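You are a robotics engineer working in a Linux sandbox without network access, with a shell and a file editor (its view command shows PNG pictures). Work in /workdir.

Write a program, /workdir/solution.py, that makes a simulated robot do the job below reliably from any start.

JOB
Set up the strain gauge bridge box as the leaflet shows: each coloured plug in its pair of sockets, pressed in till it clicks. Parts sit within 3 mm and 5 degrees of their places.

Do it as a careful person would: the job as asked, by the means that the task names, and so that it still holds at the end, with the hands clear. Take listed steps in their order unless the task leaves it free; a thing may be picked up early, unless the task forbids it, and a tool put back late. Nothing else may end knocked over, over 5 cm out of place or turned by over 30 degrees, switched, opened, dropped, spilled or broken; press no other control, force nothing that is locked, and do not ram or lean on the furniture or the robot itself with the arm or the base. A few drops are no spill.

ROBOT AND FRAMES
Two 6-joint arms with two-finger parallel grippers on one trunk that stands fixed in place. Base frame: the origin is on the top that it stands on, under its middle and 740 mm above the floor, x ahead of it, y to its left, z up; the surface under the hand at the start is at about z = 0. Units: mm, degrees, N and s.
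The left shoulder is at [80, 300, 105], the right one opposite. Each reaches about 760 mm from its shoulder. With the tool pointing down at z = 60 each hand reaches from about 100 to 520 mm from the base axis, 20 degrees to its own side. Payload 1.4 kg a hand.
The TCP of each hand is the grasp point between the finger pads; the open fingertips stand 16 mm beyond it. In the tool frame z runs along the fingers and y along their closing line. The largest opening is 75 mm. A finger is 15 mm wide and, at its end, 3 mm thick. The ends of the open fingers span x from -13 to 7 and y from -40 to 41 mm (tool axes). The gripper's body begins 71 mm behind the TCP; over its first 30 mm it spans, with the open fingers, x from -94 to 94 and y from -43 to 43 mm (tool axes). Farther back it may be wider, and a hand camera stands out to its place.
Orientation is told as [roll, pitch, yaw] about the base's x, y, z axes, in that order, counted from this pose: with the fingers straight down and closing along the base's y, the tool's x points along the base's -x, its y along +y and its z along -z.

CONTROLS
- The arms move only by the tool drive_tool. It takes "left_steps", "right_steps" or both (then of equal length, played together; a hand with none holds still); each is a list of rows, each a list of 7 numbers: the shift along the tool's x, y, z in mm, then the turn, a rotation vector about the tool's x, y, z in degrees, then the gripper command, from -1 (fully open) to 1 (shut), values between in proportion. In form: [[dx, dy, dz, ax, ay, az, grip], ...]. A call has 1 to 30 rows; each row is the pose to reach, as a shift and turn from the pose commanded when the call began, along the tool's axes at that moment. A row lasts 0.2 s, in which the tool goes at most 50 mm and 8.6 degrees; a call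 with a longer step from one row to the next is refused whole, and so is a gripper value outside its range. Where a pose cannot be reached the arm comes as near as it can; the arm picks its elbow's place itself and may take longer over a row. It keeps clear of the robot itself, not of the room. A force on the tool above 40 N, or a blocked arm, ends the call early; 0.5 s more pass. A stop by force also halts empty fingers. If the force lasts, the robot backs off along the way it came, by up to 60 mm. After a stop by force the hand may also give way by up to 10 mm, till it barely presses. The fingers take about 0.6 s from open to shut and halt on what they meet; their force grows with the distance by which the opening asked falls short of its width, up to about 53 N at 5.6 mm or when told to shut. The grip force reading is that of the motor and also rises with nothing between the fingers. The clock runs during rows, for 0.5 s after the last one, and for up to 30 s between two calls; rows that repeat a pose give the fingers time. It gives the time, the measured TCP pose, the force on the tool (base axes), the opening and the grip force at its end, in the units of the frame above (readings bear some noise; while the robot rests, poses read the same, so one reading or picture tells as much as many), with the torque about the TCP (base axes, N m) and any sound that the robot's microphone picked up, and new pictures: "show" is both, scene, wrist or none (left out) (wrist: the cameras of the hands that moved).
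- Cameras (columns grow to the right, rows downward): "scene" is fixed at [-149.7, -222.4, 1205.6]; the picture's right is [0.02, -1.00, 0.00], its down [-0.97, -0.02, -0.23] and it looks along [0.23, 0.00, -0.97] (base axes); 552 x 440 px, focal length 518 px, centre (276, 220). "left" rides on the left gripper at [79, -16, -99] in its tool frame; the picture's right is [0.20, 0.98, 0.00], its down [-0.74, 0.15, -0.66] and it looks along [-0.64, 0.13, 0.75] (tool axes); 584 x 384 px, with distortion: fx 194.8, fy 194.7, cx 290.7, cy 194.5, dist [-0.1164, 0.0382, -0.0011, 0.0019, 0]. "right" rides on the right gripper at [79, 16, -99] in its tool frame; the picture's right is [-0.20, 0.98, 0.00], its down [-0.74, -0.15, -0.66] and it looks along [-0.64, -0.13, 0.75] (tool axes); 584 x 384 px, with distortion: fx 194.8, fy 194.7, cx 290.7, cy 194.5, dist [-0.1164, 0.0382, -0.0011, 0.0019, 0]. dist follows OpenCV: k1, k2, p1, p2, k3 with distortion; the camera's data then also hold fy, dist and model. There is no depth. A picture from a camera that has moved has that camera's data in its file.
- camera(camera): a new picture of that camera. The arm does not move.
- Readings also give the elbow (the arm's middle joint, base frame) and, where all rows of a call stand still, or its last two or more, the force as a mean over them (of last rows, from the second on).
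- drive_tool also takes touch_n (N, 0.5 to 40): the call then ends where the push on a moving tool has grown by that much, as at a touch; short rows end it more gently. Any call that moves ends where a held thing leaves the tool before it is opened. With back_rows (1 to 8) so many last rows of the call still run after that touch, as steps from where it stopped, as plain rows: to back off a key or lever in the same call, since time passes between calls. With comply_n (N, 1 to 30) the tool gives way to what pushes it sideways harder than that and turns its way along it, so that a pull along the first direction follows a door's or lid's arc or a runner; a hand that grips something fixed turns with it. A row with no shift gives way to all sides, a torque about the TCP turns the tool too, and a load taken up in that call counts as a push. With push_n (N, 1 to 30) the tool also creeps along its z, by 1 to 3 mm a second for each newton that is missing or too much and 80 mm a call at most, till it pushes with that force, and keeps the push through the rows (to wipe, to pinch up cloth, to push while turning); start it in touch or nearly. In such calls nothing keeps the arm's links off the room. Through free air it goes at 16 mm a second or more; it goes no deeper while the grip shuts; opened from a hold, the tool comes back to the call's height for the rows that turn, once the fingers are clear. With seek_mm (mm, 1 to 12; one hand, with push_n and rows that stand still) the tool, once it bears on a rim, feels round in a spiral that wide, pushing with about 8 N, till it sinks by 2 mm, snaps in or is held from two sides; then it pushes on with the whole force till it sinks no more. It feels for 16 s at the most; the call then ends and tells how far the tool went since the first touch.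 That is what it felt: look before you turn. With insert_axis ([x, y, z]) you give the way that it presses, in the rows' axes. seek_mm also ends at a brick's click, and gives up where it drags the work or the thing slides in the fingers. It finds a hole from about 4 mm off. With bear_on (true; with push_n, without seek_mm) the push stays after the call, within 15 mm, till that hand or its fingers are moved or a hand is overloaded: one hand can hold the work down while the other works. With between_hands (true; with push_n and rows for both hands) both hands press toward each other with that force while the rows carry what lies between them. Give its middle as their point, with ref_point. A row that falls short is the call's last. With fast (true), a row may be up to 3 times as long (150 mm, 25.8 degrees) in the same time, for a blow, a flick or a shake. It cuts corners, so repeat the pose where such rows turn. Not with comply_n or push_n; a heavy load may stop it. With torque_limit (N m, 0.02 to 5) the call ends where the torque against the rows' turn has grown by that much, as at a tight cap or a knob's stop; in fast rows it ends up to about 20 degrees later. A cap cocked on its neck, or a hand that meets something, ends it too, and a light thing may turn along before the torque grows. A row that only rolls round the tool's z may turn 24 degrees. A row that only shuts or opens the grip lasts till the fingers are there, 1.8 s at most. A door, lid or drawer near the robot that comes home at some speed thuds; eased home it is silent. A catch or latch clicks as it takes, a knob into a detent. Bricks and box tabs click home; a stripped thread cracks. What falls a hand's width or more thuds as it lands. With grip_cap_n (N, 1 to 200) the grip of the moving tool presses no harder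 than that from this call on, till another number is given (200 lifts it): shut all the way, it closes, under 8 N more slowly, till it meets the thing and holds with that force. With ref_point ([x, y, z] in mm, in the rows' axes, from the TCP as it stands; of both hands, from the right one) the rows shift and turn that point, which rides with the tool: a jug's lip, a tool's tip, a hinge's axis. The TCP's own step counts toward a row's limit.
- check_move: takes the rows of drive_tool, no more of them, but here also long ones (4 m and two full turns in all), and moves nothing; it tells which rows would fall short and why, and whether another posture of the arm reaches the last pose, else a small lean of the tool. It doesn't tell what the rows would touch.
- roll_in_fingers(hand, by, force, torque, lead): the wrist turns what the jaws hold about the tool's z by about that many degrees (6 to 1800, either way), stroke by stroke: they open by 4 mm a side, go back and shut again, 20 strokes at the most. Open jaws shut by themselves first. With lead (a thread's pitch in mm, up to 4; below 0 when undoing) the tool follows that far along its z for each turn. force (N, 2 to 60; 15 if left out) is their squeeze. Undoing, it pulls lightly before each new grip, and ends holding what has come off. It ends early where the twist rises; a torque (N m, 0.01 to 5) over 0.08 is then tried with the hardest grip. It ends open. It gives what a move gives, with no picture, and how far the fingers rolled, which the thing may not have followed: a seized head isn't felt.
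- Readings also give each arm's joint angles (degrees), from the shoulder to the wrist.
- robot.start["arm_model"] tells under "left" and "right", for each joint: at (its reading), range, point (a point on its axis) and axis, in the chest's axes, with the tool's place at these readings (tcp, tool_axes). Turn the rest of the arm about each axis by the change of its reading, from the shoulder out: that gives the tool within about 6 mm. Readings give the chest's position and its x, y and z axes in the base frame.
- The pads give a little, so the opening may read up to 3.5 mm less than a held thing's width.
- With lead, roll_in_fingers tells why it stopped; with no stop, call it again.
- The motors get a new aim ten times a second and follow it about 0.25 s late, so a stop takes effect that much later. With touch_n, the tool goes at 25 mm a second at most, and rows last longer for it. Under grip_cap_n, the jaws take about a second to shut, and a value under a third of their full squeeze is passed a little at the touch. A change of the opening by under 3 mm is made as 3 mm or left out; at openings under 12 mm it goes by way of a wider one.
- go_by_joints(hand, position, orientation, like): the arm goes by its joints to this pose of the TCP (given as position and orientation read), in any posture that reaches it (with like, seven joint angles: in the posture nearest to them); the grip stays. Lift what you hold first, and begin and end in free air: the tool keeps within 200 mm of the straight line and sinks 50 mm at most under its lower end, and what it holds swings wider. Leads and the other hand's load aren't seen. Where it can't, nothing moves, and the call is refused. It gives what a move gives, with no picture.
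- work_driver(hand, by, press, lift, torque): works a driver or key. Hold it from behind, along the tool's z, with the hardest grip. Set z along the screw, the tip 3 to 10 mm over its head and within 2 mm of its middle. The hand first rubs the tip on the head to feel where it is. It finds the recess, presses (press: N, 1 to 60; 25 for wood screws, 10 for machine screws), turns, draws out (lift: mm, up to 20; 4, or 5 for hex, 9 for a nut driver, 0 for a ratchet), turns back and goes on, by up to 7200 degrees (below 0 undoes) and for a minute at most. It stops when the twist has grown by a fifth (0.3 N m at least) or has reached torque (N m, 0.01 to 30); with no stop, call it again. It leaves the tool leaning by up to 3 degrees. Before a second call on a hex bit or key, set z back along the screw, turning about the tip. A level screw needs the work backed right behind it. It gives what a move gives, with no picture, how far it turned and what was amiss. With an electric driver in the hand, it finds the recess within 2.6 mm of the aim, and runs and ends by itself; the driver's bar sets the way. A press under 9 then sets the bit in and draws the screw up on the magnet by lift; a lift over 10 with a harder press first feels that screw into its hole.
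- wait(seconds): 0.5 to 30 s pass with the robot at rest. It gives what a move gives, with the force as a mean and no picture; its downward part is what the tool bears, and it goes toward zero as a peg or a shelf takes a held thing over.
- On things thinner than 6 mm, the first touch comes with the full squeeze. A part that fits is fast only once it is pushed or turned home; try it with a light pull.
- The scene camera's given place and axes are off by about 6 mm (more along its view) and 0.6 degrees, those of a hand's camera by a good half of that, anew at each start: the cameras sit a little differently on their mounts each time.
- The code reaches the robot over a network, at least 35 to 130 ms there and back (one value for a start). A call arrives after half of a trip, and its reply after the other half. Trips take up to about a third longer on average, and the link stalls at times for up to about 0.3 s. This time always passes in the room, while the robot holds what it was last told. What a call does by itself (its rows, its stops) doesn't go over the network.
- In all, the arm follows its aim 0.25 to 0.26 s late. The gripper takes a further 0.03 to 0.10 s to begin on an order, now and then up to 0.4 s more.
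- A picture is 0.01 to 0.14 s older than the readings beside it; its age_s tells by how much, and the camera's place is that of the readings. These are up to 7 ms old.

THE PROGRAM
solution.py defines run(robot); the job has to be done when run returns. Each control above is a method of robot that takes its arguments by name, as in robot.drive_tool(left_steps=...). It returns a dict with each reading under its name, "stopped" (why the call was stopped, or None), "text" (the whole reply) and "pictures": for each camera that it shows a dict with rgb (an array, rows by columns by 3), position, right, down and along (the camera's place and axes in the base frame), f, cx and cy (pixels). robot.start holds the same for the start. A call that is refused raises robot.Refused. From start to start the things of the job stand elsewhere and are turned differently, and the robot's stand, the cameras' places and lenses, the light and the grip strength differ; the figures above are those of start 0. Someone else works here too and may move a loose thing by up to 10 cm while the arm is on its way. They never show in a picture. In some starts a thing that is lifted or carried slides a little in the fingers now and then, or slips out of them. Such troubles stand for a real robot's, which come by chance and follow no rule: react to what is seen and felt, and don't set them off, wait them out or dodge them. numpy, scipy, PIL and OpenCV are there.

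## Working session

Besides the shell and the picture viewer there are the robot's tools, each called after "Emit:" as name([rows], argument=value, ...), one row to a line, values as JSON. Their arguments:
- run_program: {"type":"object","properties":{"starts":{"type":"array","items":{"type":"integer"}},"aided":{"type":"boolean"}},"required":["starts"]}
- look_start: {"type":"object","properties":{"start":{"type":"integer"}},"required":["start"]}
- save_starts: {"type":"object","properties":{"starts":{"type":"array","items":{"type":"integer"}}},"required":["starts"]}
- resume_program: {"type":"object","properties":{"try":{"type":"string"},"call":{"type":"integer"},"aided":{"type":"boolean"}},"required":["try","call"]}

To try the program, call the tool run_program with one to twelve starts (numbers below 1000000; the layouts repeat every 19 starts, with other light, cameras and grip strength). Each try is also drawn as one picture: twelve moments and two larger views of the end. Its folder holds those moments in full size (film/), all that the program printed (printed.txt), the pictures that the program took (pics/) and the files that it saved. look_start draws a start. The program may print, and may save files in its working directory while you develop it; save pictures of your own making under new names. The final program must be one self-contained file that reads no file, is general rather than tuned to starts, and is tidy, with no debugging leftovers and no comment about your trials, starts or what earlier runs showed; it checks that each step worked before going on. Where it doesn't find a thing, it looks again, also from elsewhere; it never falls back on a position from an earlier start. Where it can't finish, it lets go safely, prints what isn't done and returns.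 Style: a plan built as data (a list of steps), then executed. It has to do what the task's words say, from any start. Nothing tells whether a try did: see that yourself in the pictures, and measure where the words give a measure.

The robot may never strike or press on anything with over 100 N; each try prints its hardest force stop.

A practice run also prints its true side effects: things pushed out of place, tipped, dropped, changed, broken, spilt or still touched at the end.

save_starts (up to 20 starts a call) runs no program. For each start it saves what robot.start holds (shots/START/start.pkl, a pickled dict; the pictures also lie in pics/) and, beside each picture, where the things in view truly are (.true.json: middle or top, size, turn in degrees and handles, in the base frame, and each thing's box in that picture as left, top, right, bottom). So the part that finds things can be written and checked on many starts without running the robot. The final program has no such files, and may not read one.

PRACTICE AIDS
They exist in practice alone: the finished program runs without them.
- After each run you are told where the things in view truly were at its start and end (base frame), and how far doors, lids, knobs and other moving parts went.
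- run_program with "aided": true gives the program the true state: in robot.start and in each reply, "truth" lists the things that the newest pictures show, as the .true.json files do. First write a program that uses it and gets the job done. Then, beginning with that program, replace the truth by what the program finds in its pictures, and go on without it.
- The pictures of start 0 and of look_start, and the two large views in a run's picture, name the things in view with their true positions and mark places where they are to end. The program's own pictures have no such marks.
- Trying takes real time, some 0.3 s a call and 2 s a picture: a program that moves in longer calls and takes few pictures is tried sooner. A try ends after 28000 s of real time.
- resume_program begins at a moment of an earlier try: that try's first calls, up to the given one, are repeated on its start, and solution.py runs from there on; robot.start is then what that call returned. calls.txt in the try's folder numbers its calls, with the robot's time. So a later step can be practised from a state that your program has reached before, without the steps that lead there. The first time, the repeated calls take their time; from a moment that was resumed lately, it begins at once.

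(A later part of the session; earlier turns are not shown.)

```bash
cd /workdir && ls -la src dev && wc -l src/*.py && cat build.sh
```

```text
dev:
total 53424
drwxr-xr-x 3 agent agent     4096 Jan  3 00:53 .
drwxr-xr-x 9 agent agent     4096 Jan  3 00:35 ..
drwxr-xr-x 2 agent agent     4096 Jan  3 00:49 __pycache__
-rw-r--r-- 1 agent agent     2833 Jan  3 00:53 aid.py
-rw-r--r-- 1 agent agent     3945 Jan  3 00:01 box.py
-rw-r--r-- 1 agent agent     6078 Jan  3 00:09 cal0.pkl
-rw-r--r-- 1 agent agent     1769 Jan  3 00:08 cal0.py
-rw-r--r-- 1 agent agent 20879227 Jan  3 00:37 cal1.pkl
-rw-r--r-- 1 agent agent      535 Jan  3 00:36 cal1.py
-rw-r--r-- 1 agent agent  2118037 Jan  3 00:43 cal2.pkl
-rw-r--r-- 1 agent agent 29420025 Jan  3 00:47 cal3.pkl
-rw-r--r-- 1 agent agent      994 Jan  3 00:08 cam.py
-rw-r--r-- 1 agent agent    48777 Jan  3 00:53 core.py
-rw-r--r-- 1 agent agent     2117 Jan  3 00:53 dry.py
-rw-r--r-- 1 agent agent     2881 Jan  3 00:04 kin.py
-rw-r--r-- 1 agent agent     1427 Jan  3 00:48 lay.py
-rw-r--r-- 1 agent agent     1118 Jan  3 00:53 log.py
-rw-r--r-- 1 agent agent      767 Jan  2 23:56 mont.py
-rw-r--r-- 1 agent agent     1620 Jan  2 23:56 mv.py
-rw-r--r-- 1 agent agent  2162847 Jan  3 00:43 self.pkl

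src:
total 68
drwxr-xr-x 2 agent agent  4096 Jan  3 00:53 .
drwxr-xr-x 9 agent agent  4096 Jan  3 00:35 ..
-rw-r--r-- 1 agent agent  3828 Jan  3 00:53 a_geometry.py
-rw-r--r-- 1 agent agent  2597 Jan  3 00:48 b_things.py
-rw-r--r-- 1 agent agent 11978 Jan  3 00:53 c_arm.py
-rw-r--r-- 1 agent agent  3399 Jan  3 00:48 d_view.py
-rw-r--r-- 1 agent agent  7046 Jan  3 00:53 e_sockets.py
-rw-r--r-- 1 agent agent  5838 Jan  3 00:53 h_space.py
-rw-r--r-- 1 agent agent  1849 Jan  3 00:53 i_mover.py
-rw-r--r-- 1 agent agent    33 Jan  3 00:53 j_watcher.py
-rw-r--r-- 1 agent agent 12209 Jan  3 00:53 k_worker.py
  114 src/a_geometry.py
   59 src/b_things.py
  244 src/c_arm.py
   67 src/d_view.py
  135 src/e_sockets.py
  117 src/h_space.py
   44 src/i_mover.py
    4 src/j_watcher.py
  251 src/k_worker.py
 1035 total
#!/bin/sh
cd /workdir; cat src/*.py > dev/core.py
```

```bash
cd /workdir && cat src/a_geometry.py src/b_things.py
```

```text
"""Sets up the strain gauge bridge box as its leaflet shows.

The arms first calibrate themselves on the printed sockets of the box and map
the table with their hand cameras. Each plug is then brought to its sockets,
passing from hand to hand where the grip has to change, and is pressed in till
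it clicks.

Units are mm, degrees and N. Poses are 4 x 4 matrices in a frame close to the
robot's base frame, in which the table is z = 0.
"""
import functools
import itertools
from dataclasses import dataclass

import cv2
import numpy as np
from numpy.linalg import inv
from scipy.optimize import least_squares
from scipy.sparse.csgraph import dijkstra
from scipy.spatial import ConvexHull
from scipy.spatial.transform import Rotation


class Setback(Exception):
    """A step did not work; it may work after a new look."""


# ---------------------------------------------------------------- geometry

UP = np.array([0.0, 0.0, 1.0])


def turn_in_plane(i, j, angle):
    """Rotations that turn axis i toward axis j, for one angle or an array of them."""
    c, s = np.cos(np.radians(angle)), np.sin(np.radians(angle))
    turn = np.zeros(np.shape(angle) + (3, 3))
    turn[..., i, i], turn[..., j, i], turn[..., i, j], turn[..., j, j] = c, s, -s, c
    turn[..., 3 - i - j, 3 - i - j] = 1
    return turn


rx, ry, rz = (functools.partial(turn_in_plane, *plane) for plane in ((1, 2), (2, 0), (0, 1)))


def frame(rotation, position=(0, 0, 0)):
    pose = np.zeros(np.shape(rotation)[:-2] + (4, 4))
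    pose[..., :3, :3], pose[..., :3, 3], pose[..., 3, 3] = rotation, position, 1
    return pose


def shift(x, y, z):
    return frame(np.eye(3), (x, y, z))


def apply(pose, points):
    return np.asarray(points, float) @ pose[:3, :3].T + pose[:3, 3]


def twist(vector):
    """The pose made of a shift and a rotation vector."""
    return frame(cv2.Rodrigues(np.radians(vector[3:]))[0], vector[:3])


def untwist(pose):
    turn = cv2.Rodrigues(np.ascontiguousarray(pose[:3, :3]))[0]
    return np.concatenate([pose[:3, 3], np.degrees(turn.ravel())])


def norm(vectors):
    return np.linalg.norm(vectors, axis=-1)


def heading(vector):
    return np.degrees(np.arctan2(vector[..., 1], vector[..., 0]))


def grid(*axes):
    return np.stack(np.meshgrid(*axes, indexing="ij"), -1).reshape(-1, len(axes)).astype(float)


def block(xs, ys, zs):
    """A solid: eight corners, ordered like those of this box between pairs of limits."""
    return grid(xs, ys, zs)


def skin(solid, spacing):
    """Points spread over the faces of a solid."""
    corners = solid.reshape(2, 2, 2, 3)
    counts = [int(norm(np.diff(corners, axis=axis)).max() / spacing) + 2 for axis in range(3)]
    parts = grid(*(np.linspace(0, 1, count) for count in counts))
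    parts = parts[(parts % 1 == 0).any(1)]
    return np.abs(1 - grid(*[(0, 1)] * 3) - parts[:, None]).prod(2) @ solid


FACES = np.array([[0, 1, 3, 2], [4, 5, 7, 6], [0, 1, 5, 4], [2, 3, 7, 6], [0, 2, 6, 4], [1, 3, 7, 5]])


class Obstacles:
    """Convex solids, kept as the planes of their faces, with a berth round their sides."""

    def __init__(self, solids, berth=0.0):
        solids = np.array(solids)
        faces = solids[:, FACES].transpose(2, 1, 0, 3)
        normals = np.cross(faces[2] - faces[0], faces[3] - faces[1])
        outward = np.sign((normals * (faces.mean(0) - solids.mean(1))).sum(2))
        self.normals = (normals * (outward / norm(normals))[..., None]).astype(np.float32)
        offsets = (self.normals * faces).sum(3).max(0) + berth * norm(self.normals[..., :2])
        self.offsets = offsets[..., None].astype(np.float32)

    def distance(self, points):
        """At most the distance from each point to the nearest solid; below zero inside it."""
        return (self.normals @ np.asarray(points, np.float32).T - self.offsets).max(0).min(0)


# ---------------------------------------------------------------- the kit

# A plug's frame: the middle of its body, x across both pins, z away from them.
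PLUG_HALF = np.array([17.0, 8.0, 16.0])
PIN_X, PIN_LENGTH = 9.5, 14.0
PLUG_BODY = block((-17, 17), (-8, 8), (-16, 16))
PLUG_PINS = block((-11.5, 11.5), (-2, 2), (-30, -16))
PLUG_SKIN = np.vstack([skin(PLUG_BODY, 9), skin(PLUG_PINS, 9)])
HALF_TURN = frame(rz(180))

# Box, boards and leaflet: on the table under the middle, y away from the reader.
BOX_TOP = 48.0
BOX = block((-128, 128), (-75, 75), (0, BOX_TOP))
ROWS = {1: 34.0, 2: -8.0, 3: -50.0}
COLUMNS = {"bridge": -84.0, "dummy": -28.0, "shunt": 28.0, "gain": 84.0}
SOCKETS = np.array([[x + side * PIN_X, y, BOX_TOP]
                    for y in ROWS.values() for x in COLUMNS.values() for side in (-1, 1)])
BOARD = block((-75, 75), (-105, 105), (0, 6))
HOLDER = block((-16, 16), (-6, 6), (6, 22))
HOLDERS = grid((-36, 36), (-58, 2, 62), [0])
LEAFLET = np.array([[x, y, z] for x in (-210, 210) for y, z in ((-96, 0), (42, 265), (96, 0), (48, 265))], float)

TABLE = block((-1500, 1500), (-1500, 1500), (-100, 0))
STAND = [block((-22, 22), (-22, 22), (0, 1200)), block((-32, 32), (-32, 32), (0, 70)),
         block((-46, 46), (-46, 46), (0, 25)),
         *(block((22, 98), (y - half, y + half), (0, top)) for y in (-300, 300) for half, top in ((100, 20), (40, 80)))]


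@dataclass(eq=False)
class Plug:
    colour: str
    pose: np.ndarray


class Bench:
    """What is known of the things on the table."""

    def __init__(self):
        self.box = self.leaflet = None
        self.boards = []
        self.loose = []
        self.plugged = {}

    def seat(self, pair):
        row, column = pair
        return self.box @ shift(COLUMNS[column], ROWS[row], BOX_TOP + PLUG_HALF[2])

    def solids(self, but=None):
        """All that a hand must keep off; whole regions as long as the table is not mapped."""
        if self.leaflet is None:
            behind = self.box if self.box is not None else frame(rz(-90), (280, -200, 0))
            return [TABLE + 70 * UP, *STAND, apply(behind, LEAFLET * [1.6, 1.3, 1.1] + [0, 250, 0])]
        solids = [TABLE, *STAND, apply(self.box, BOX), apply(self.leaflet, LEAFLET)]
        solids += [apply(board, solid) for board in self.boards for solid in (BOARD, *(HOLDER + HOLDERS[:, None]))]
        solids += [apply(self.seat(pair), PLUG_BODY) for pair in self.plugged if pair != but]
        return solids + [apply(plug.pose, solid) for plug in self.loose if plug is not but
                         for solid in (PLUG_BODY, PLUG_PINS)]
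```

```bash
cd /workdir && cat src/c_arm.py src/d_view.py
```

```text
# ---------------------------------------------------------------- the arms

UPPER_ARM, FOREARM, WRIST = 264.0, (245.0, 60.0), 74.0
WRIST_TO_TCP = np.array([44.04, 0.0, 166.3])
TOOL_DOWN = np.diag([-1.0, 1.0, -1.0])
FULL_OPENING = 75.0
JOINT_STIFFNESS = np.array([80.0, 80, 80, 10, 10, 10])
LINK_MASS = np.array([1.4, 1.0, 0.45, 0.4, 0.7])
GEAR_PLAY = np.array([0.14, 0.01, 0.01, 0.02, 0.05, 0.05])
SAG_PER_NM = np.array([0.0, 0.04, 0.1, 0.25, 0.5, 0.0])
LINK_SOLIDS = [block((-38, 38), (-42, 42), (-38, UPPER_ARM + 38)),
               block((-38, 280), (-40, 40), (22, 98)),
               block((-35, 88), (-36, 36), (-WRIST - 34, 20))]
LINK_SKINS = [skin(solid, 35) for solid in LINK_SOLIDS]

# Sections through a finger: z, the x of its back and front, its inner and outer face.
FINGER = [(16, -8, 7, 0, 3), (-5, -20, 8, 0, 8), (-33, -42, 11, 1, 21), (-56, -76, 14, 2, 25)]


def gripper_solids(opening):
    """The convex parts of fingers and palm, in the tool frame."""
    solids = [block((-100, 8), (-46, 46), (-56, -90)), block((-75, -13), (-31, 31), (-90, -135))]
    for side in (-1, 1):
        rings = [grid((back, front), (side * (opening / 2 + inner), side * (opening / 2 + outer)), [z])
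                 for z, back, front, inner, outer in FINGER]
        solids += [np.vstack(pair) for pair in zip(rings, rings[1:])]
        solids.append(block((-100, 14), (side * (opening / 2 + 2), side * (opening / 2 + 25)), (-54, -66)))
    return solids


def hand_solids(opening, sign):
    """The gripper with its motor, the camera's bracket and the camera."""
    return gripper_solids(opening) + [block((-76, -12), (-32, 32), (-135, -215)),
                                      block((-13, 80), (-22, 22), (-100, -135)),
                                      block((70, 105), (-34 * sign, -2 * sign), (-89, -126))]


@functools.cache
def hand_skin(opening, sign):
    return np.vstack([skin(solid, min(5 - solid[:, 2].mean() / 4, 24)) for solid in hand_solids(opening, sign)])


class Arm:
    """One arm: its kinematics, their errors as calibrated, and its motion."""

    def __init__(self, robot, side):
        self.robot, self.side = robot, side
        self.sign = 1.0 if side == "left" else -1.0
        self.foot = np.array([60.0, 300.0 * self.sign, 0.0])
        self.limits = np.delete(robot.start["arm_model"][side]["range"], 2, axis=0)
        self.reply = robot.start
        self.joints = self.command = self.first_joints = self.inverse(self.read_pose())
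        self.travel_sense = np.zeros(6)
        self.opening = FULL_OPENING
        self.plug = self.grasp = None
        self.sounds = []
        self.given_mount = inv(self.read_pose()) @ camera_pose(robot.start["pictures"][side])
        self.set_errors(np.zeros(18))

    def set_errors(self, errors):
        """Joint offsets, the error of the camera's mount, and that of the arm as a whole."""
        self.errors = errors
        self.mount = self.given_mount @ twist(errors[6:12])
        read, bent = (self.chain(self.first_joints + d)[0][:3, 3] for d in (0, self.deviation(self.first_joints)))
        self.stand = shift(*read) @ twist(errors[12:]) @ shift(*-bent)

    def chain(self, q):
        """The tool's pose, and a point and the axis of each joint, of a faultless arm."""
        s = self.sign
        turn = rz(-s * q[0])
        across = turn[:, 1]
        base = self.foot + 105 * UP
        shoulder = base + 20 * turn[:, 0]
        elbow = shoulder + turn @ ry(q[1])[:, 2] * UPPER_ARM
        knuckle = elbow + turn @ ry(q[1] + q[2] - 90) @ [FOREARM[0], 0, FOREARM[1]]
        turn = turn @ ry(q[1] + q[2] + q[3] - 180)
        wrist = knuckle - WRIST * turn[:, 2]
        hand = turn @ rx(s * (q[4] - 90))
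        tool = hand @ rz(s * q[5]) @ TOOL_DOWN
        return (frame(tool, wrist + tool @ WRIST_TO_TCP),
                np.array([base, shoulder, elbow, knuckle, wrist, wrist]),
                np.array([-s * UP, across, across, across, s * turn[:, 0], s * hand[:, 2]]))

    def inverse(self, pose):
        """The joints that bring a faultless arm to a pose or poses; stretched out if too far."""
        wrist = pose[..., :3, 3] - pose[..., :3, :3] @ WRIST_TO_TCP - self.foot - 105 * UP
        azimuth = heading(wrist)
        hand = rz(-azimuth) @ pose[..., :3, :3] @ TOOL_DOWN
        pitch = np.arctan2(hand[..., 0, 2], hand[..., 2, 2])
        yaw = np.arcsin(np.clip(-hand[..., 1, 2], -1, 1))
        roll = np.arctan2(hand[..., 1, 0], hand[..., 1, 1])
        out = norm(wrist[..., :2]) - 20 + WRIST * np.sin(pitch)
        height = wrist[..., 2] + WRIST * np.cos(pitch)
        forearm = np.hypot(*FOREARM)
        cosine = (out ** 2 + height ** 2 - UPPER_ARM ** 2 - forearm ** 2) / (2 * UPPER_ARM * forearm)
        bend = np.arccos(np.clip(cosine, -1, 1))
        shoulder = np.arctan2(out, height) - np.arctan2(forearm * np.sin(bend), UPPER_ARM + forearm * np.cos(bend))
        elbow = bend + np.arctan2(FOREARM[1], FOREARM[0])
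        knuckle = (pitch - shoulder - elbow) % (2 * np.pi) - np.pi
        angles = np.degrees([shoulder, elbow, knuckle, np.pi / 2 + self.sign * yaw, self.sign * roll])
        return np.stack([-self.sign * azimuth, *angles], -1)

    def deviation(self, q):
        """How far the links stand from their motors: offsets, and sag under their weight."""
        tool, points, axes = self.chain(q)
        middles = np.array([points[1:3].mean(0), points[2:4].mean(0), points[3], points[4],
                            apply(tool, [-34, 0, -100])])
        carried = np.triu(np.ones((6, 5)), -1) * LINK_MASS * 9.81e-3
        lever = carried @ middles - carried.sum(1)[:, None] * points
        return self.errors[:6] + SAG_PER_NM * (lever[:, 0] * axes[:, 1] - lever[:, 1] * axes[:, 0])

    def tool_at(self, q, sense=0.0):
        return self.stand @ self.chain(q + self.deviation(q) - GEAR_PLAY * sense)[0]

    def leeway(self, pose):
        """How far the joints stay from their limits at a true pose or poses of the tool."""
        links = self.inverse(inv(self.stand) @ pose)
        low, high = self.limits[:, 0] + np.maximum(self.errors[:6], 0), self.limits[:, 1] + np.minimum(self.errors[:6], 0)
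        return np.minimum(np.minimum(links - low, high - links).min(-1), (links[..., 2] - 20) / 2)

    def solve(self, pose, spare=4.0):
        """The motor angles for a true pose of the tool, or None if it is out of reach."""
        if self.leeway(pose) < spare:
            return None
        links = self.inverse(inv(self.stand) @ pose)
        return links - self.deviation(links - self.errors[:6])

    def links(self, tool):
        """The poses of the upper arm, the forearm and the wrist for a pose of the tool."""
        q = self.inverse(tool)
        return frame(rz(-self.sign * q[0]) @ ry(np.cumsum(q[1:4]) - [0, 90, 180]), self.chain(q)[1][1:4])

    def solids(self, tool=None):
        tool = self.tool if tool is None else tool
        return ([apply(pose, solid) for pose, solid in zip(self.links(tool), LINK_SOLIDS)]
                + [apply(tool, solid) for solid in hand_solids(self.read("opening"), self.sign)])

    @property
    def tool(self):
        return self.tool_at(self.joints, self.travel_sense)

    def read(self, name):
        return self.reply[f"{self.side}_{name}"]

    def read_pose(self):
        roll, pitch, yaw = self.read("orientation")
        return frame(rz(yaw) @ ry(pitch) @ rx(roll) @ TOOL_DOWN, self.read("position"))

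    def take_reply(self, reply):
        self.reply = reply
        self.sounds.append(reply.get("heard") or "")
        joints = self.inverse(self.read_pose())
        self.travel_sense = np.clip(self.travel_sense + (joints - self.joints) / 0.2, -1, 1)
        self.joints = joints

    def row(self, q, opening):
        step = untwist(inv(self.chain(self.command)[0]) @ self.chain(q)[0])
        return [*step.tolist(), float(1 - 2 * opening / FULL_OPENING)]

    def admits(self, pose, opening):
        """Whether the robot lets the tool come a little nearer to the arm's base than this pose."""
        inward = (self.foot - pose[:3, 3]) * [1, 1, 0]
        q = self.solve(shift(*2 * inward / norm(inward)) @ pose, 0)
        return q is not None and "no clear posture" not in self.robot.check_move(
            **{f"{self.side}_steps": [self.row(q, opening)]})["text"]

    def rows_to(self, path, pace):
        """Cuts a path of joint angles into rows of at most `pace` mm."""
        rows, start = [], self.command
        for goal in path:
            count = 1
            while True:
                part = np.linspace(start, goal, count + 1)
                poses = [self.chain(q)[0] for q in part]
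                steps = np.array([untwist(inv(a) @ b) for a, b in zip(poses, poses[1:])])
                excess = max(norm(steps[:, :3]).max() / pace, norm(steps[:, 3:]).max() / min(8.0, pace))
                if excess <= 1:
                    break
                count = int(count * excess) + 1
            rows += list(part[1:])
            start = goal
        return rows

    def drive(self, path, pace=40.0, **options):
        """Follows a path of joint angles; raises Setback if the call ends short of it."""
        rows = self.rows_to(path, pace)
        for first in range(0, len(rows), 20):
            part = rows[first:first + 20]
            steps = [self.row(q, self.opening) for q in part]
            self.take_reply(self.robot.drive_tool(**{f"{self.side}_steps": steps}, **options))
            self.command = part[-1]
            short = [text for key, text in self.reply.items() if "out of reach" in key]
            if self.reply["stopped"] or short:
                reason = self.reply["stopped"] or short[0]
                self.rest_here()
                raise Setback(f"the {self.side} arm stopped: {reason}")

    def rest_here(self):
        """Makes the present pose the commanded one."""
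        self.command = self.joints
        try:
            self.take_reply(self.robot.go_by_joints(
                hand=self.side, position=self.read("position"), orientation=self.read("orientation"),
                like=self.read("joint angles")))
        except self.robot.Refused:
            pass

    def straight(self, goal, pace=12.0, trim=0.0, **options):
        """Moves the tool along a line; `trim` is added to the motors' aim."""
        start = self.tool_at(self.command - trim)
        move = untwist(inv(start) @ goal)
        count = int(norm(move[:3]) / pace) + 1
        path = [self.solve(start @ twist(move * (i + 1) / count), spare=0.5) for i in range(count)]
        if any(q is None for q in path):
            raise Setback(f"the {self.side} arm cannot follow a straight line there")
        self.drive([q + trim for q in path], pace * 1.2, **options)

    def settle(self, goal, within, tries=5):
        """Makes up for the joints' friction till the tool is at the goal; gives the trim."""
        aim = self.solve(goal, spare=0.5)
        if aim is None:
            raise Setback(f"the {self.side} arm cannot reach there")
        for _ in range(tries):
            if norm(self.tool[:3, 3] - goal[:3, 3]) < within:
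                break
            lag = aim + GEAR_PLAY * self.travel_sense - self.joints
            self.drive([aim + np.clip(self.command + 0.9 * lag - aim, -1.2, 1.2)])
        return self.command - aim

    def strain(self, force, point):
        """How far the motors must aim beyond the joints to exert a force at a point."""
        _, points, axes = self.chain(self.joints + self.errors[:6])
        torques = (np.cross(apply(inv(self.stand), point) - points, force) * axes).sum(1) / 1000
        return np.degrees(torques / JOINT_STIFFNESS)

    def grip(self, opening, **options):
        self.opening = opening
        self.drive([self.command], **options)

    def look(self):
        picture = self.robot.camera(camera=self.side)["pictures"][self.side]
        return View(picture, self.tool @ self.mount, self.tool, self.read("opening"))


# ---------------------------------------------------------------- pictures

def camera_pose(picture):
    left, _, right = np.linalg.svd(np.array([picture["right"], picture["down"], picture["along"]]).T)
    return frame(left @ right, picture["position"])


class View:
    """A picture with the camera's pose; the hand that carries the camera is masked out."""

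    def __init__(self, picture, pose, tool=None, opening=0.0):
        self.rgb = np.asarray(picture["rgb"], np.float32)
        self.pose = pose
        self.focal = np.array([picture["f"], picture.get("fy", picture["f"])])
        self.centre = np.array([picture["cx"], picture["cy"]]) - 0.5
        self.dist = np.array(picture.get("dist", np.zeros(5)), float)
        self.free = np.ones(self.rgb.shape[:2], np.uint8)
        if tool is not None:
            for solid in gripper_solids(opening):
                self.cover(self.free, apply(tool, solid))

    def cover(self, mask, corners):
        """Blanks a convex solid in a mask of this picture."""
        pixels, ahead = self.project(corners, widest=4.0)
        if ahead.sum() > 2:
            hull = cv2.convexHull(np.round(pixels[ahead]).astype(np.int32))
            cv2.fillConvexPoly(mask, hull, 0)
            cv2.polylines(mask, [hull], True, 0, 3)

    def project(self, points, pose=None, widest=2.2):
        """The pixels of points, and whether they lie ahead of the lens."""
        pose = self.pose if pose is None else pose
        local = (np.asarray(points, float) - pose[:3, 3]) @ pose[:3, :3]
        depth = np.maximum(local[..., 2], 1.0)
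        x, y = local[..., 0] / depth, local[..., 1] / depth
        ahead = (depth > 10) & (x * x + y * y < widest ** 2)
        r = np.minimum(x * x + y * y, 5.0)
        k1, k2, p1, p2, k3 = self.dist
        scale = 1 + r * (k1 + r * (k2 + r * k3)) + 2 * (p1 * y + p2 * x) * ahead
        return np.stack([x * scale + p2 * r, y * scale + p1 * r], -1) * self.focal + self.centre, ahead

    def on_level(self, pixels, height, pose=None):
        """Where the rays of pixels meet a level plane."""
        pose = self.pose if pose is None else pose
        bent = ((pixels - self.centre) / self.focal).reshape(-1, 1, 2)
        flat = cv2.undistortPointsIter(bent, np.eye(3), self.dist, None, None, (3, 30, 1e-6))[:, 0]
        rays = np.c_[flat, np.ones(len(flat))] @ pose[:3, :3].T
        points = pose[:3, 3] + rays * ((height - pose[2, 3]) / np.minimum(rays[:, 2:], -1e-3))
        return points.reshape(*np.shape(pixels)[:-1], 3)

    def plan(self, pose, half, step):
        """The picture laid onto the xy plane of a pose: colours, where they are valid, and places."""
        xs, ys = (np.arange(-h, h + step / 2, step) for h in half)
        places = apply(pose, grid(xs, ys, [0])).reshape(len(xs), len(ys), 3)
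        pixels, ahead = self.project(places)
        return sample(self.rgb, pixels), ahead & (sample(self.free, pixels) > 0), places


def sample(image, pixels):
    """An image's values at any array of pixels; zero outside it."""
    flat = pixels.reshape(-1, 2).astype(np.float32)
    padded = np.zeros((-(-len(flat) // 256) * 256 or 256, 2), np.float32)
    padded[:len(flat)] = np.clip(flat, -9, 9999)
    values = cv2.remap(image, padded.reshape(-1, 256, 2), None, cv2.INTER_LINEAR)
    return values.reshape(len(padded), -1)[:len(flat)].reshape(pixels.shape[:-1] + image.shape[2:])
```

```bash
cd /workdir && cat src/e_sockets.py src/h_space.py src/i_mover.py
```

```text
# ---------------------------------------------------------------- the sockets

def socket_shade(radius):
    """Brightness round a socket's middle: hole, metal bush, printed ring, panel."""
    return np.interp(radius, [1.8, 2.2, 3.6, 4.0, 5.4, 5.8], [40, 160, 160, 55, 55, 200]).astype(np.float32)


def resect(view, camera, points, pixels):
    """The camera pose that shows points at pixels, its covariance and the points' misses."""
    def misses(move):
        return np.r_[(view.project(points, camera @ twist(move))[0] - pixels).ravel() / 0.15, move / 30]

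    fit = least_squares(misses, np.zeros(6), loss="soft_l1", f_scale=2.0)
    return camera @ twist(fit.x), np.linalg.inv(fit.jac.T @ fit.jac), 0.15 * norm(fit.fun[:-6].reshape(-1, 2))


def measure_sockets(view, camera, reach):
    """Numbers and exact pixels of the sockets that show near where a camera (box frame) expects them."""
    numbers, found = [], []
    rim = np.array([rz(a)[:, 0] for a in range(0, 360, 30)]) * 7
    for number, socket in enumerate(SOCKETS):
        outline, ahead = view.project(socket + rim, camera)
        (x0, y0), (x1, y1) = np.floor(outline.min(0)).astype(int), np.ceil(outline.max(0)).astype(int) + 1
        height, width = view.free.shape
        if (not ahead.all() or min(x0, y0, width - x1, height - y1) < reach
                or cv2.contourArea(outline.astype(np.float32)) < 35 or view.free[y0:y1, x0:x1].mean() < 0.9):
            continue
        fine = np.stack(np.meshgrid(np.arange(x0 * 3, x1 * 3), np.arange(y0 * 3, y1 * 3)), -1) / 3 - 1 / 3
        model = socket_shade(norm(view.on_level(fine, BOX_TOP, camera) - socket))
        model = cv2.GaussianBlur(cv2.resize(model, (x1 - x0, y1 - y0), interpolation=cv2.INTER_AREA), (0, 0), 0.7)
        patch = np.ascontiguousarray(view.rgb[y0 - reach:y1 + reach, x0 - reach:x1 + reach, 1])
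        match = cv2.matchTemplate(patch, model, cv2.TM_CCOEFF_NORMED)
        _, best, _, (x, y) = cv2.minMaxLoc(match)
        if best > 0.75 and 0 < min(x, y) and max(x, y) < 2 * reach:
            before, after = match[[y, y - 1], [x - 1, x]], match[[y, y + 1], [x + 1, x]]
            peak = np.array([x, y]) - reach + 0.5 * (before - after) / (before + after - 2 * best - 1e-9)
            numbers.append(number)
            found.append(view.project(socket, camera)[0] + peak)
    return np.array(numbers, int), np.array(found).reshape(-1, 2)


def find_rings(view, around, half):
    """Places, at the height of the box's top, of whatever looks like a socket, and how red it is."""
    colours, valid, places = view.plan(around @ shift(0, 0, BOX_TOP), half, 0.8)
    model = cv2.GaussianBlur(socket_shade(np.hypot(*np.mgrid[-11:12, -11:12]) * 0.8), (0, 0), 1.6)
    green = cv2.GaussianBlur(colours[..., 1], (0, 0), 1.0)
    match = cv2.matchTemplate(np.pad(green, 11, mode="edge"), model, cv2.TM_CCOEFF_NORMED)
    darker = cv2.blur(green, (11, 11)) < 0.93 * cv2.blur(green, (25, 25))
    match *= darker & (cv2.erode(valid.astype(np.uint8), np.ones((13, 13))) > 0)
    peaks = np.argwhere((match > 0.6) & (match == cv2.dilate(match, np.ones((15, 15)))))
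    peaks = tuple(peaks[np.argsort(-match[tuple(peaks.T)])[:120]].T)
    tint = cv2.blur(colours, (13, 13))[peaks] + 1
    return places[peaks], np.log(tint[:, 0] / tint[:, 1])


def spans_grid(sockets):
    """Whether these sockets could not be taken for their neighbours."""
    return len(sockets) >= 13 and all((side * sockets[:, 0] > 60).sum() >= 2 for side in (-1, 1)) \
        and all((sockets[:, 1] == y).sum() >= 2 for y in ROWS.values())


def match_socket_grid(rings, redness):
    """The best assignment of rings to sockets that spans the whole grid: socket and ring numbers."""
    spots, model = rings[:, :2] @ [1, 1j], SOCKETS[:, :2] @ [1, 1j]
    terms = np.c_[np.ones(len(model)), SOCKETS[:, :2], SOCKETS[:, :1] * SOCKETS[:, :2] / 100]
    gaps = spots[None] - spots[:, None]
    best = None
    for red, black in np.argwhere((abs(abs(gaps) / (2 * PIN_X) - 1) < 0.3) & (redness[:, None] > redness + 0.08)):
        along = gaps[red, black] / (2 * PIN_X)
        for first in range(0, len(model), 2):
            guess = rigid = spots[red] + (model - model[first]) * along
            for radius, slack in ((60, 9), (100, 7), (150, 6), (250, 5), (250, 3)):
                distance = abs(guess[:, None] - spots)
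                hit = (distance.min(1) < slack) & (abs(model - model[first]) < radius)
                if hit.sum() < 4:
                    break
                nearest = distance.argmin(1)[hit]
                used = terms[hit]
                guess = rigid + terms @ np.linalg.solve(used.T @ used + np.diag([0, 30, 30, 300, 300]),
                                                        used.T @ (spots[nearest] - rigid[hit]))
            else:
                if spans_grid(SOCKETS[hit]) and (best is None or hit.sum() > len(best[0])):
                    best = np.flatnonzero(hit), nearest
    return best


def sight_box(view, around, half):
    """The camera's pose in the frame of the still empty box and its covariance, or None."""
    rings, redness = find_rings(view, around, half)
    match = match_socket_grid(rings, redness)
    if match is None:
        return None
    sockets, rings = SOCKETS[match[0]], rings[match[1]]
    turn = rz(np.angle(np.vdot((sockets - sockets.mean(0))[:, :2] @ [1, 1j], rings[:, :2] @ [1, 1j]), deg=True))
    box = frame(turn, rings.mean(0) - turn @ sockets.mean(0))
    camera = resect(view, inv(box) @ view.pose, sockets, view.project(rings)[0])[0]
    for reach in (3, 2):
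        numbers, pixels = measure_sockets(view, camera, reach)
        if len(numbers) < 10:
            return None
        camera, covariance, misses = resect(view, camera, SOCKETS[numbers], pixels)
    return (camera, covariance) if spans_grid(SOCKETS[numbers[misses < 0.4]]) else None


@dataclass
class Sighting:
    """The box as one hand camera saw it from one posture."""
    joints: np.ndarray
    sense: np.ndarray
    camera: np.ndarray
    covariance: np.ndarray


ERROR_SPREAD = np.array([0.1, 0.7, 1.0, 3, 3, 3, 4, 4, 6, 0.3, 0.3, 0.3, 1.5, 1.5, 1.2, 0.3, 1.0, 1.0])
ARM_NOISE = np.diag([0.4, 0.4, 0.4, 0.08, 0.08, 0.08]) ** 2


def fit_arm_errors(arm, sightings, box, box_known):
    """Calibrates an arm; gives the box's pose and how badly each sighting fits."""
    weights = [np.linalg.cholesky(np.linalg.inv(s.covariance + ARM_NOISE)).T for s in sightings]

    def moved_box(values):
        return box @ frame(rz(values[20]), (values[18], values[19], 0))

    def misses(values):
        arm.set_errors(values[:18])
        place = moved_box(values)
        rows = [w @ untwist(inv(place @ s.camera) @ arm.tool_at(s.joints, s.sense) @ arm.mount)
                for w, s in zip(weights, sightings)]
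        return np.concatenate(rows + [values[:18] / ERROR_SPREAD, values[18:] / (0.01 if box_known else 100)])

    fit = least_squares(misses, np.r_[arm.errors, 0, 0, 0], method="lm")
    return moved_box(fit.x), norm(misses(fit.x)[:-21].reshape(-1, 6))


# ---------------------------------------------------------------- finding a way

LEVERS = np.array([7.0, 7.0, 5.5, 4.0, 3.0, 1.6])
UPPER_ARM_CORE = Obstacles([block((-24, 24), (-28, 28), (-24, UPPER_ARM + 24))])
PARKED = {"left": np.array([-5.0, -35, 105, 75, 90, 0]), "right": np.array([-25.0, -35, 105, 75, 90, 0])}


class Space:
    """The room that an arm has among solids, with a given opening and what it holds."""

    def __init__(self, arm, solids, opening, grasp=None, berth=0.0):
        self.arm, self.opening, self.obstacles = arm, opening, Obstacles(solids, berth)
        self.hand = hand_skin(round(opening), arm.sign)
        if grasp is not None:
            self.hand = np.vstack([self.hand, apply(inv(grasp.tool), PLUG_SKIN)])
        self.padding = np.clip(0.06 * norm(self.hand) - 1.5, 0, 6)

    def clearance(self, tool):
        """The smallest gap at a pose of the tool, less a padding that grows away from the fingertips."""
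        hand = apply(tool, self.hand)
        gap = (self.obstacles.distance(hand) - self.padding).min()
        if gap < -30:
            return gap
        upper, *others = self.arm.links(tool)
        links = np.vstack([apply(pose, points) for pose, points in zip(others, LINK_SKINS[1:])])
        return min(gap, self.obstacles.distance(links).min() - 8, self.gap_to_upper_arm(inv(upper) @ tool))

    def gap_to_upper_arm(self, tool):
        return UPPER_ARM_CORE.distance(apply(tool, self.hand)).min()

    def clear_line(self, start, goal, gap):
        """Whether the tool can go straight between two poses. Near its own base, the robot is asked."""
        move = untwist(inv(start) @ goal)
        poses = [start @ twist(move * part) for part in (0, 1, 0.15, 0.35, 0.65)]
        if not all(self.clearance(pose) > gap and self.arm.leeway(pose) > 3 for pose in poses):
            return False
        return all(self.gap_to_upper_arm(inv(self.arm.links(pose)[0]) @ pose) > 26
                   or self.arm.admits(pose, self.opening) for pose in poses[:2])

    def route(self, start, goal, margin, rng):
        """Postures that lead from one posture to another with a margin, or None."""
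        ends = [(q, self.clearance(self.arm.tool_at(q)) - 2) for q in (start, goal)]
        stops = [start, goal, *self.ways_out(start), *self.ways_out(goal)]

        @functools.cache
        def passable(i, j):
            count = int(norm((stops[i] - stops[j]) * LEVERS) / 20) + 3
            return all(self.clearance(self.arm.tool_at(q))
                       > min(margin, *(gap + 0.08 * norm((q - end) * LEVERS) for end, gap in ends))
                       for q in rng.permutation(np.linspace(stops[i], stops[j], count)))

        for _ in range(3):
            lengths = norm((np.array(stops)[:, None] - stops) * LEVERS) + 40
            while (previous := dijkstra(lengths, indices=1, return_predecessors=True)[1])[0] >= 0:
                way = [0]
                while way[-1] != 1:
                    way.append(previous[way[-1]])
                blocked = next((leg for leg in zip(way, way[1:]) if not passable(*sorted(leg))), None)
                if blocked is None:
                    return [stops[i] for i in way[1:]]
                lengths[blocked] = lengths[blocked[::-1]] = 0
            stops += list(rng.uniform(np.minimum(np.minimum(start, goal), [-20, -45, 70, 20, 60, -30]),
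                                      np.maximum(np.maximum(start, goal), [20, 0, 110, 80, 120, 30]), (12, 6)))
        return None

    def ways_out(self, q):
        """Postures above and behind a posture."""
        tool = self.arm.tool_at(q)
        lifted = [self.arm.solve(pose, 2) for pose in (shift(0, 0, 50) @ tool, shift(0, 0, 110) @ tool,
                                                       tool @ shift(0, 0, -60))]
        drawn_in = [q[0], min(q[1] - 5, -20), 105, 65]
        return [*(p for p in lifted if p is not None), q - [0, 14, 0, 0, 0, 0],
                np.array([*drawn_in, *q[4:]]), np.array([*drawn_in, 90, 0])]


# ---------------------------------------------------------------- grasps

@dataclass(eq=False)
class Grasp:
    """The tool's pose in the frame of a plug, and the width between the fingers."""
    tool: np.ndarray
    width: float
    cost: float = 0.0


FACES_APART, SIDES_APART, ENDS_APART = 16.0, 34.0, 46.0
PAD = shift(0, 0, -11)


def top_grasps():
    """By the faces, from the top end: these leave room to plug in. The straightest come first."""
    return [Grasp(frame(TOOL_DOWN @ ry(lean) @ rz(roll), (0, 0, 6)) @ PAD, FACES_APART, abs(lean) / 8)
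            for lean in (0, 8, -8, 16, -16, 24, -24, 32, -32) for roll in (0, 180)]


def side_grasps():
    """By the narrow sides from any direction, or at a pinch by the top end and one pin."""
    grasps = []
    for angle, roll, skew in itertools.product(range(0, 360, 10), (0, 180), (0, -7, 7, -14, 14)):
        turn = ry(angle) @ rx(skew) @ rz(roll)
        for back in (0, 2, 4, 7):
            pad, cost = PAD @ shift(0, 0, -back), (skew / 6) ** 2 + back ** 2 / 12 + abs(angle % 180 - 90) / 30
            grasps += [Grasp(frame(TOOL_DOWN @ rz(90) @ turn, (0, 0, z)) @ pad, SIDES_APART, cost + abs(z + 7) / 20)
                       for z in (-7, -3, 3, 8)]
            if abs(angle % 180 - 90) > 35:
                grasps += [Grasp(frame(rx(90) @ TOOL_DOWN @ turn, (x, 0, -7)) @ pad, ENDS_APART, cost + 6)
                           for x in (-PIN_X, PIN_X)]
    return grasps


def gap_between_hands(giver, given, taker, taken):
    """How near two hands come while one takes a plug from the other."""
    return min(Obstacles([apply(given.tool, solid) for solid in hand_solids(given.width + extra, giver.sign)])
               .distance(apply(taken.tool, hand_skin(round(taken.width + 12 - extra), taker.sign))).min()
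               for extra in (0, 12))


# ---------------------------------------------------------------- moving about

class Mover:
    """Both arms over the bench."""

    def __init__(self, robot):
        self.arms = [Arm(robot, "right"), Arm(robot, "left")]
        self.bench = Bench()
        self.rng = np.random.default_rng(0)

    def other(self, arm):
        return self.arms[arm is self.arms[0]]

    def space(self, arm, opening, grasp=None, berth=0.0, but=None, other_tool=None):
        """The room for a planned move, with the other arm parked unless its tool is given."""
        other = self.other(arm)
        other_tool = other.tool_at(PARKED[other.side]) if other_tool is None else other_tool
        return Space(arm, self.bench.solids(but) + other.solids(other_tool), opening, grasp, berth)

    def go(self, arm, posture):
        """Brings an arm to a posture by a free way."""
        if abs(arm.command - posture).max() < 0.1:
            return
        space = self.space(arm, arm.grasp.width if arm.plug else arm.opening, arm.grasp,
                           other_tool=self.other(arm).tool)
        way = space.route(arm.command, posture, 22, self.rng) or space.route(arm.command, posture, 10, self.rng)
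        if way is None:
            raise Setback(f"the {arm.side} arm has no free way")
        arm.drive([q for stop in way for q in (stop, stop)])

    def park(self, arm):
        self.go(arm, PARKED[arm.side])

    def close_in(self, arm, goal, trim=0.0):
        """The last stretch to a pose; backs off if the hand is held up."""
        start = arm.command
        arm.straight(goal, pace=8, trim=trim)
        if norm((arm.tool - goal)[:3, 3]) < 7:
            arm.settle(goal, 0.9, tries=3)
        if norm((arm.tool - goal)[:3, 3]) > 4:
            arm.drive([start], pace=10)
            raise Setback(f"the {arm.side} hand was held up")
```

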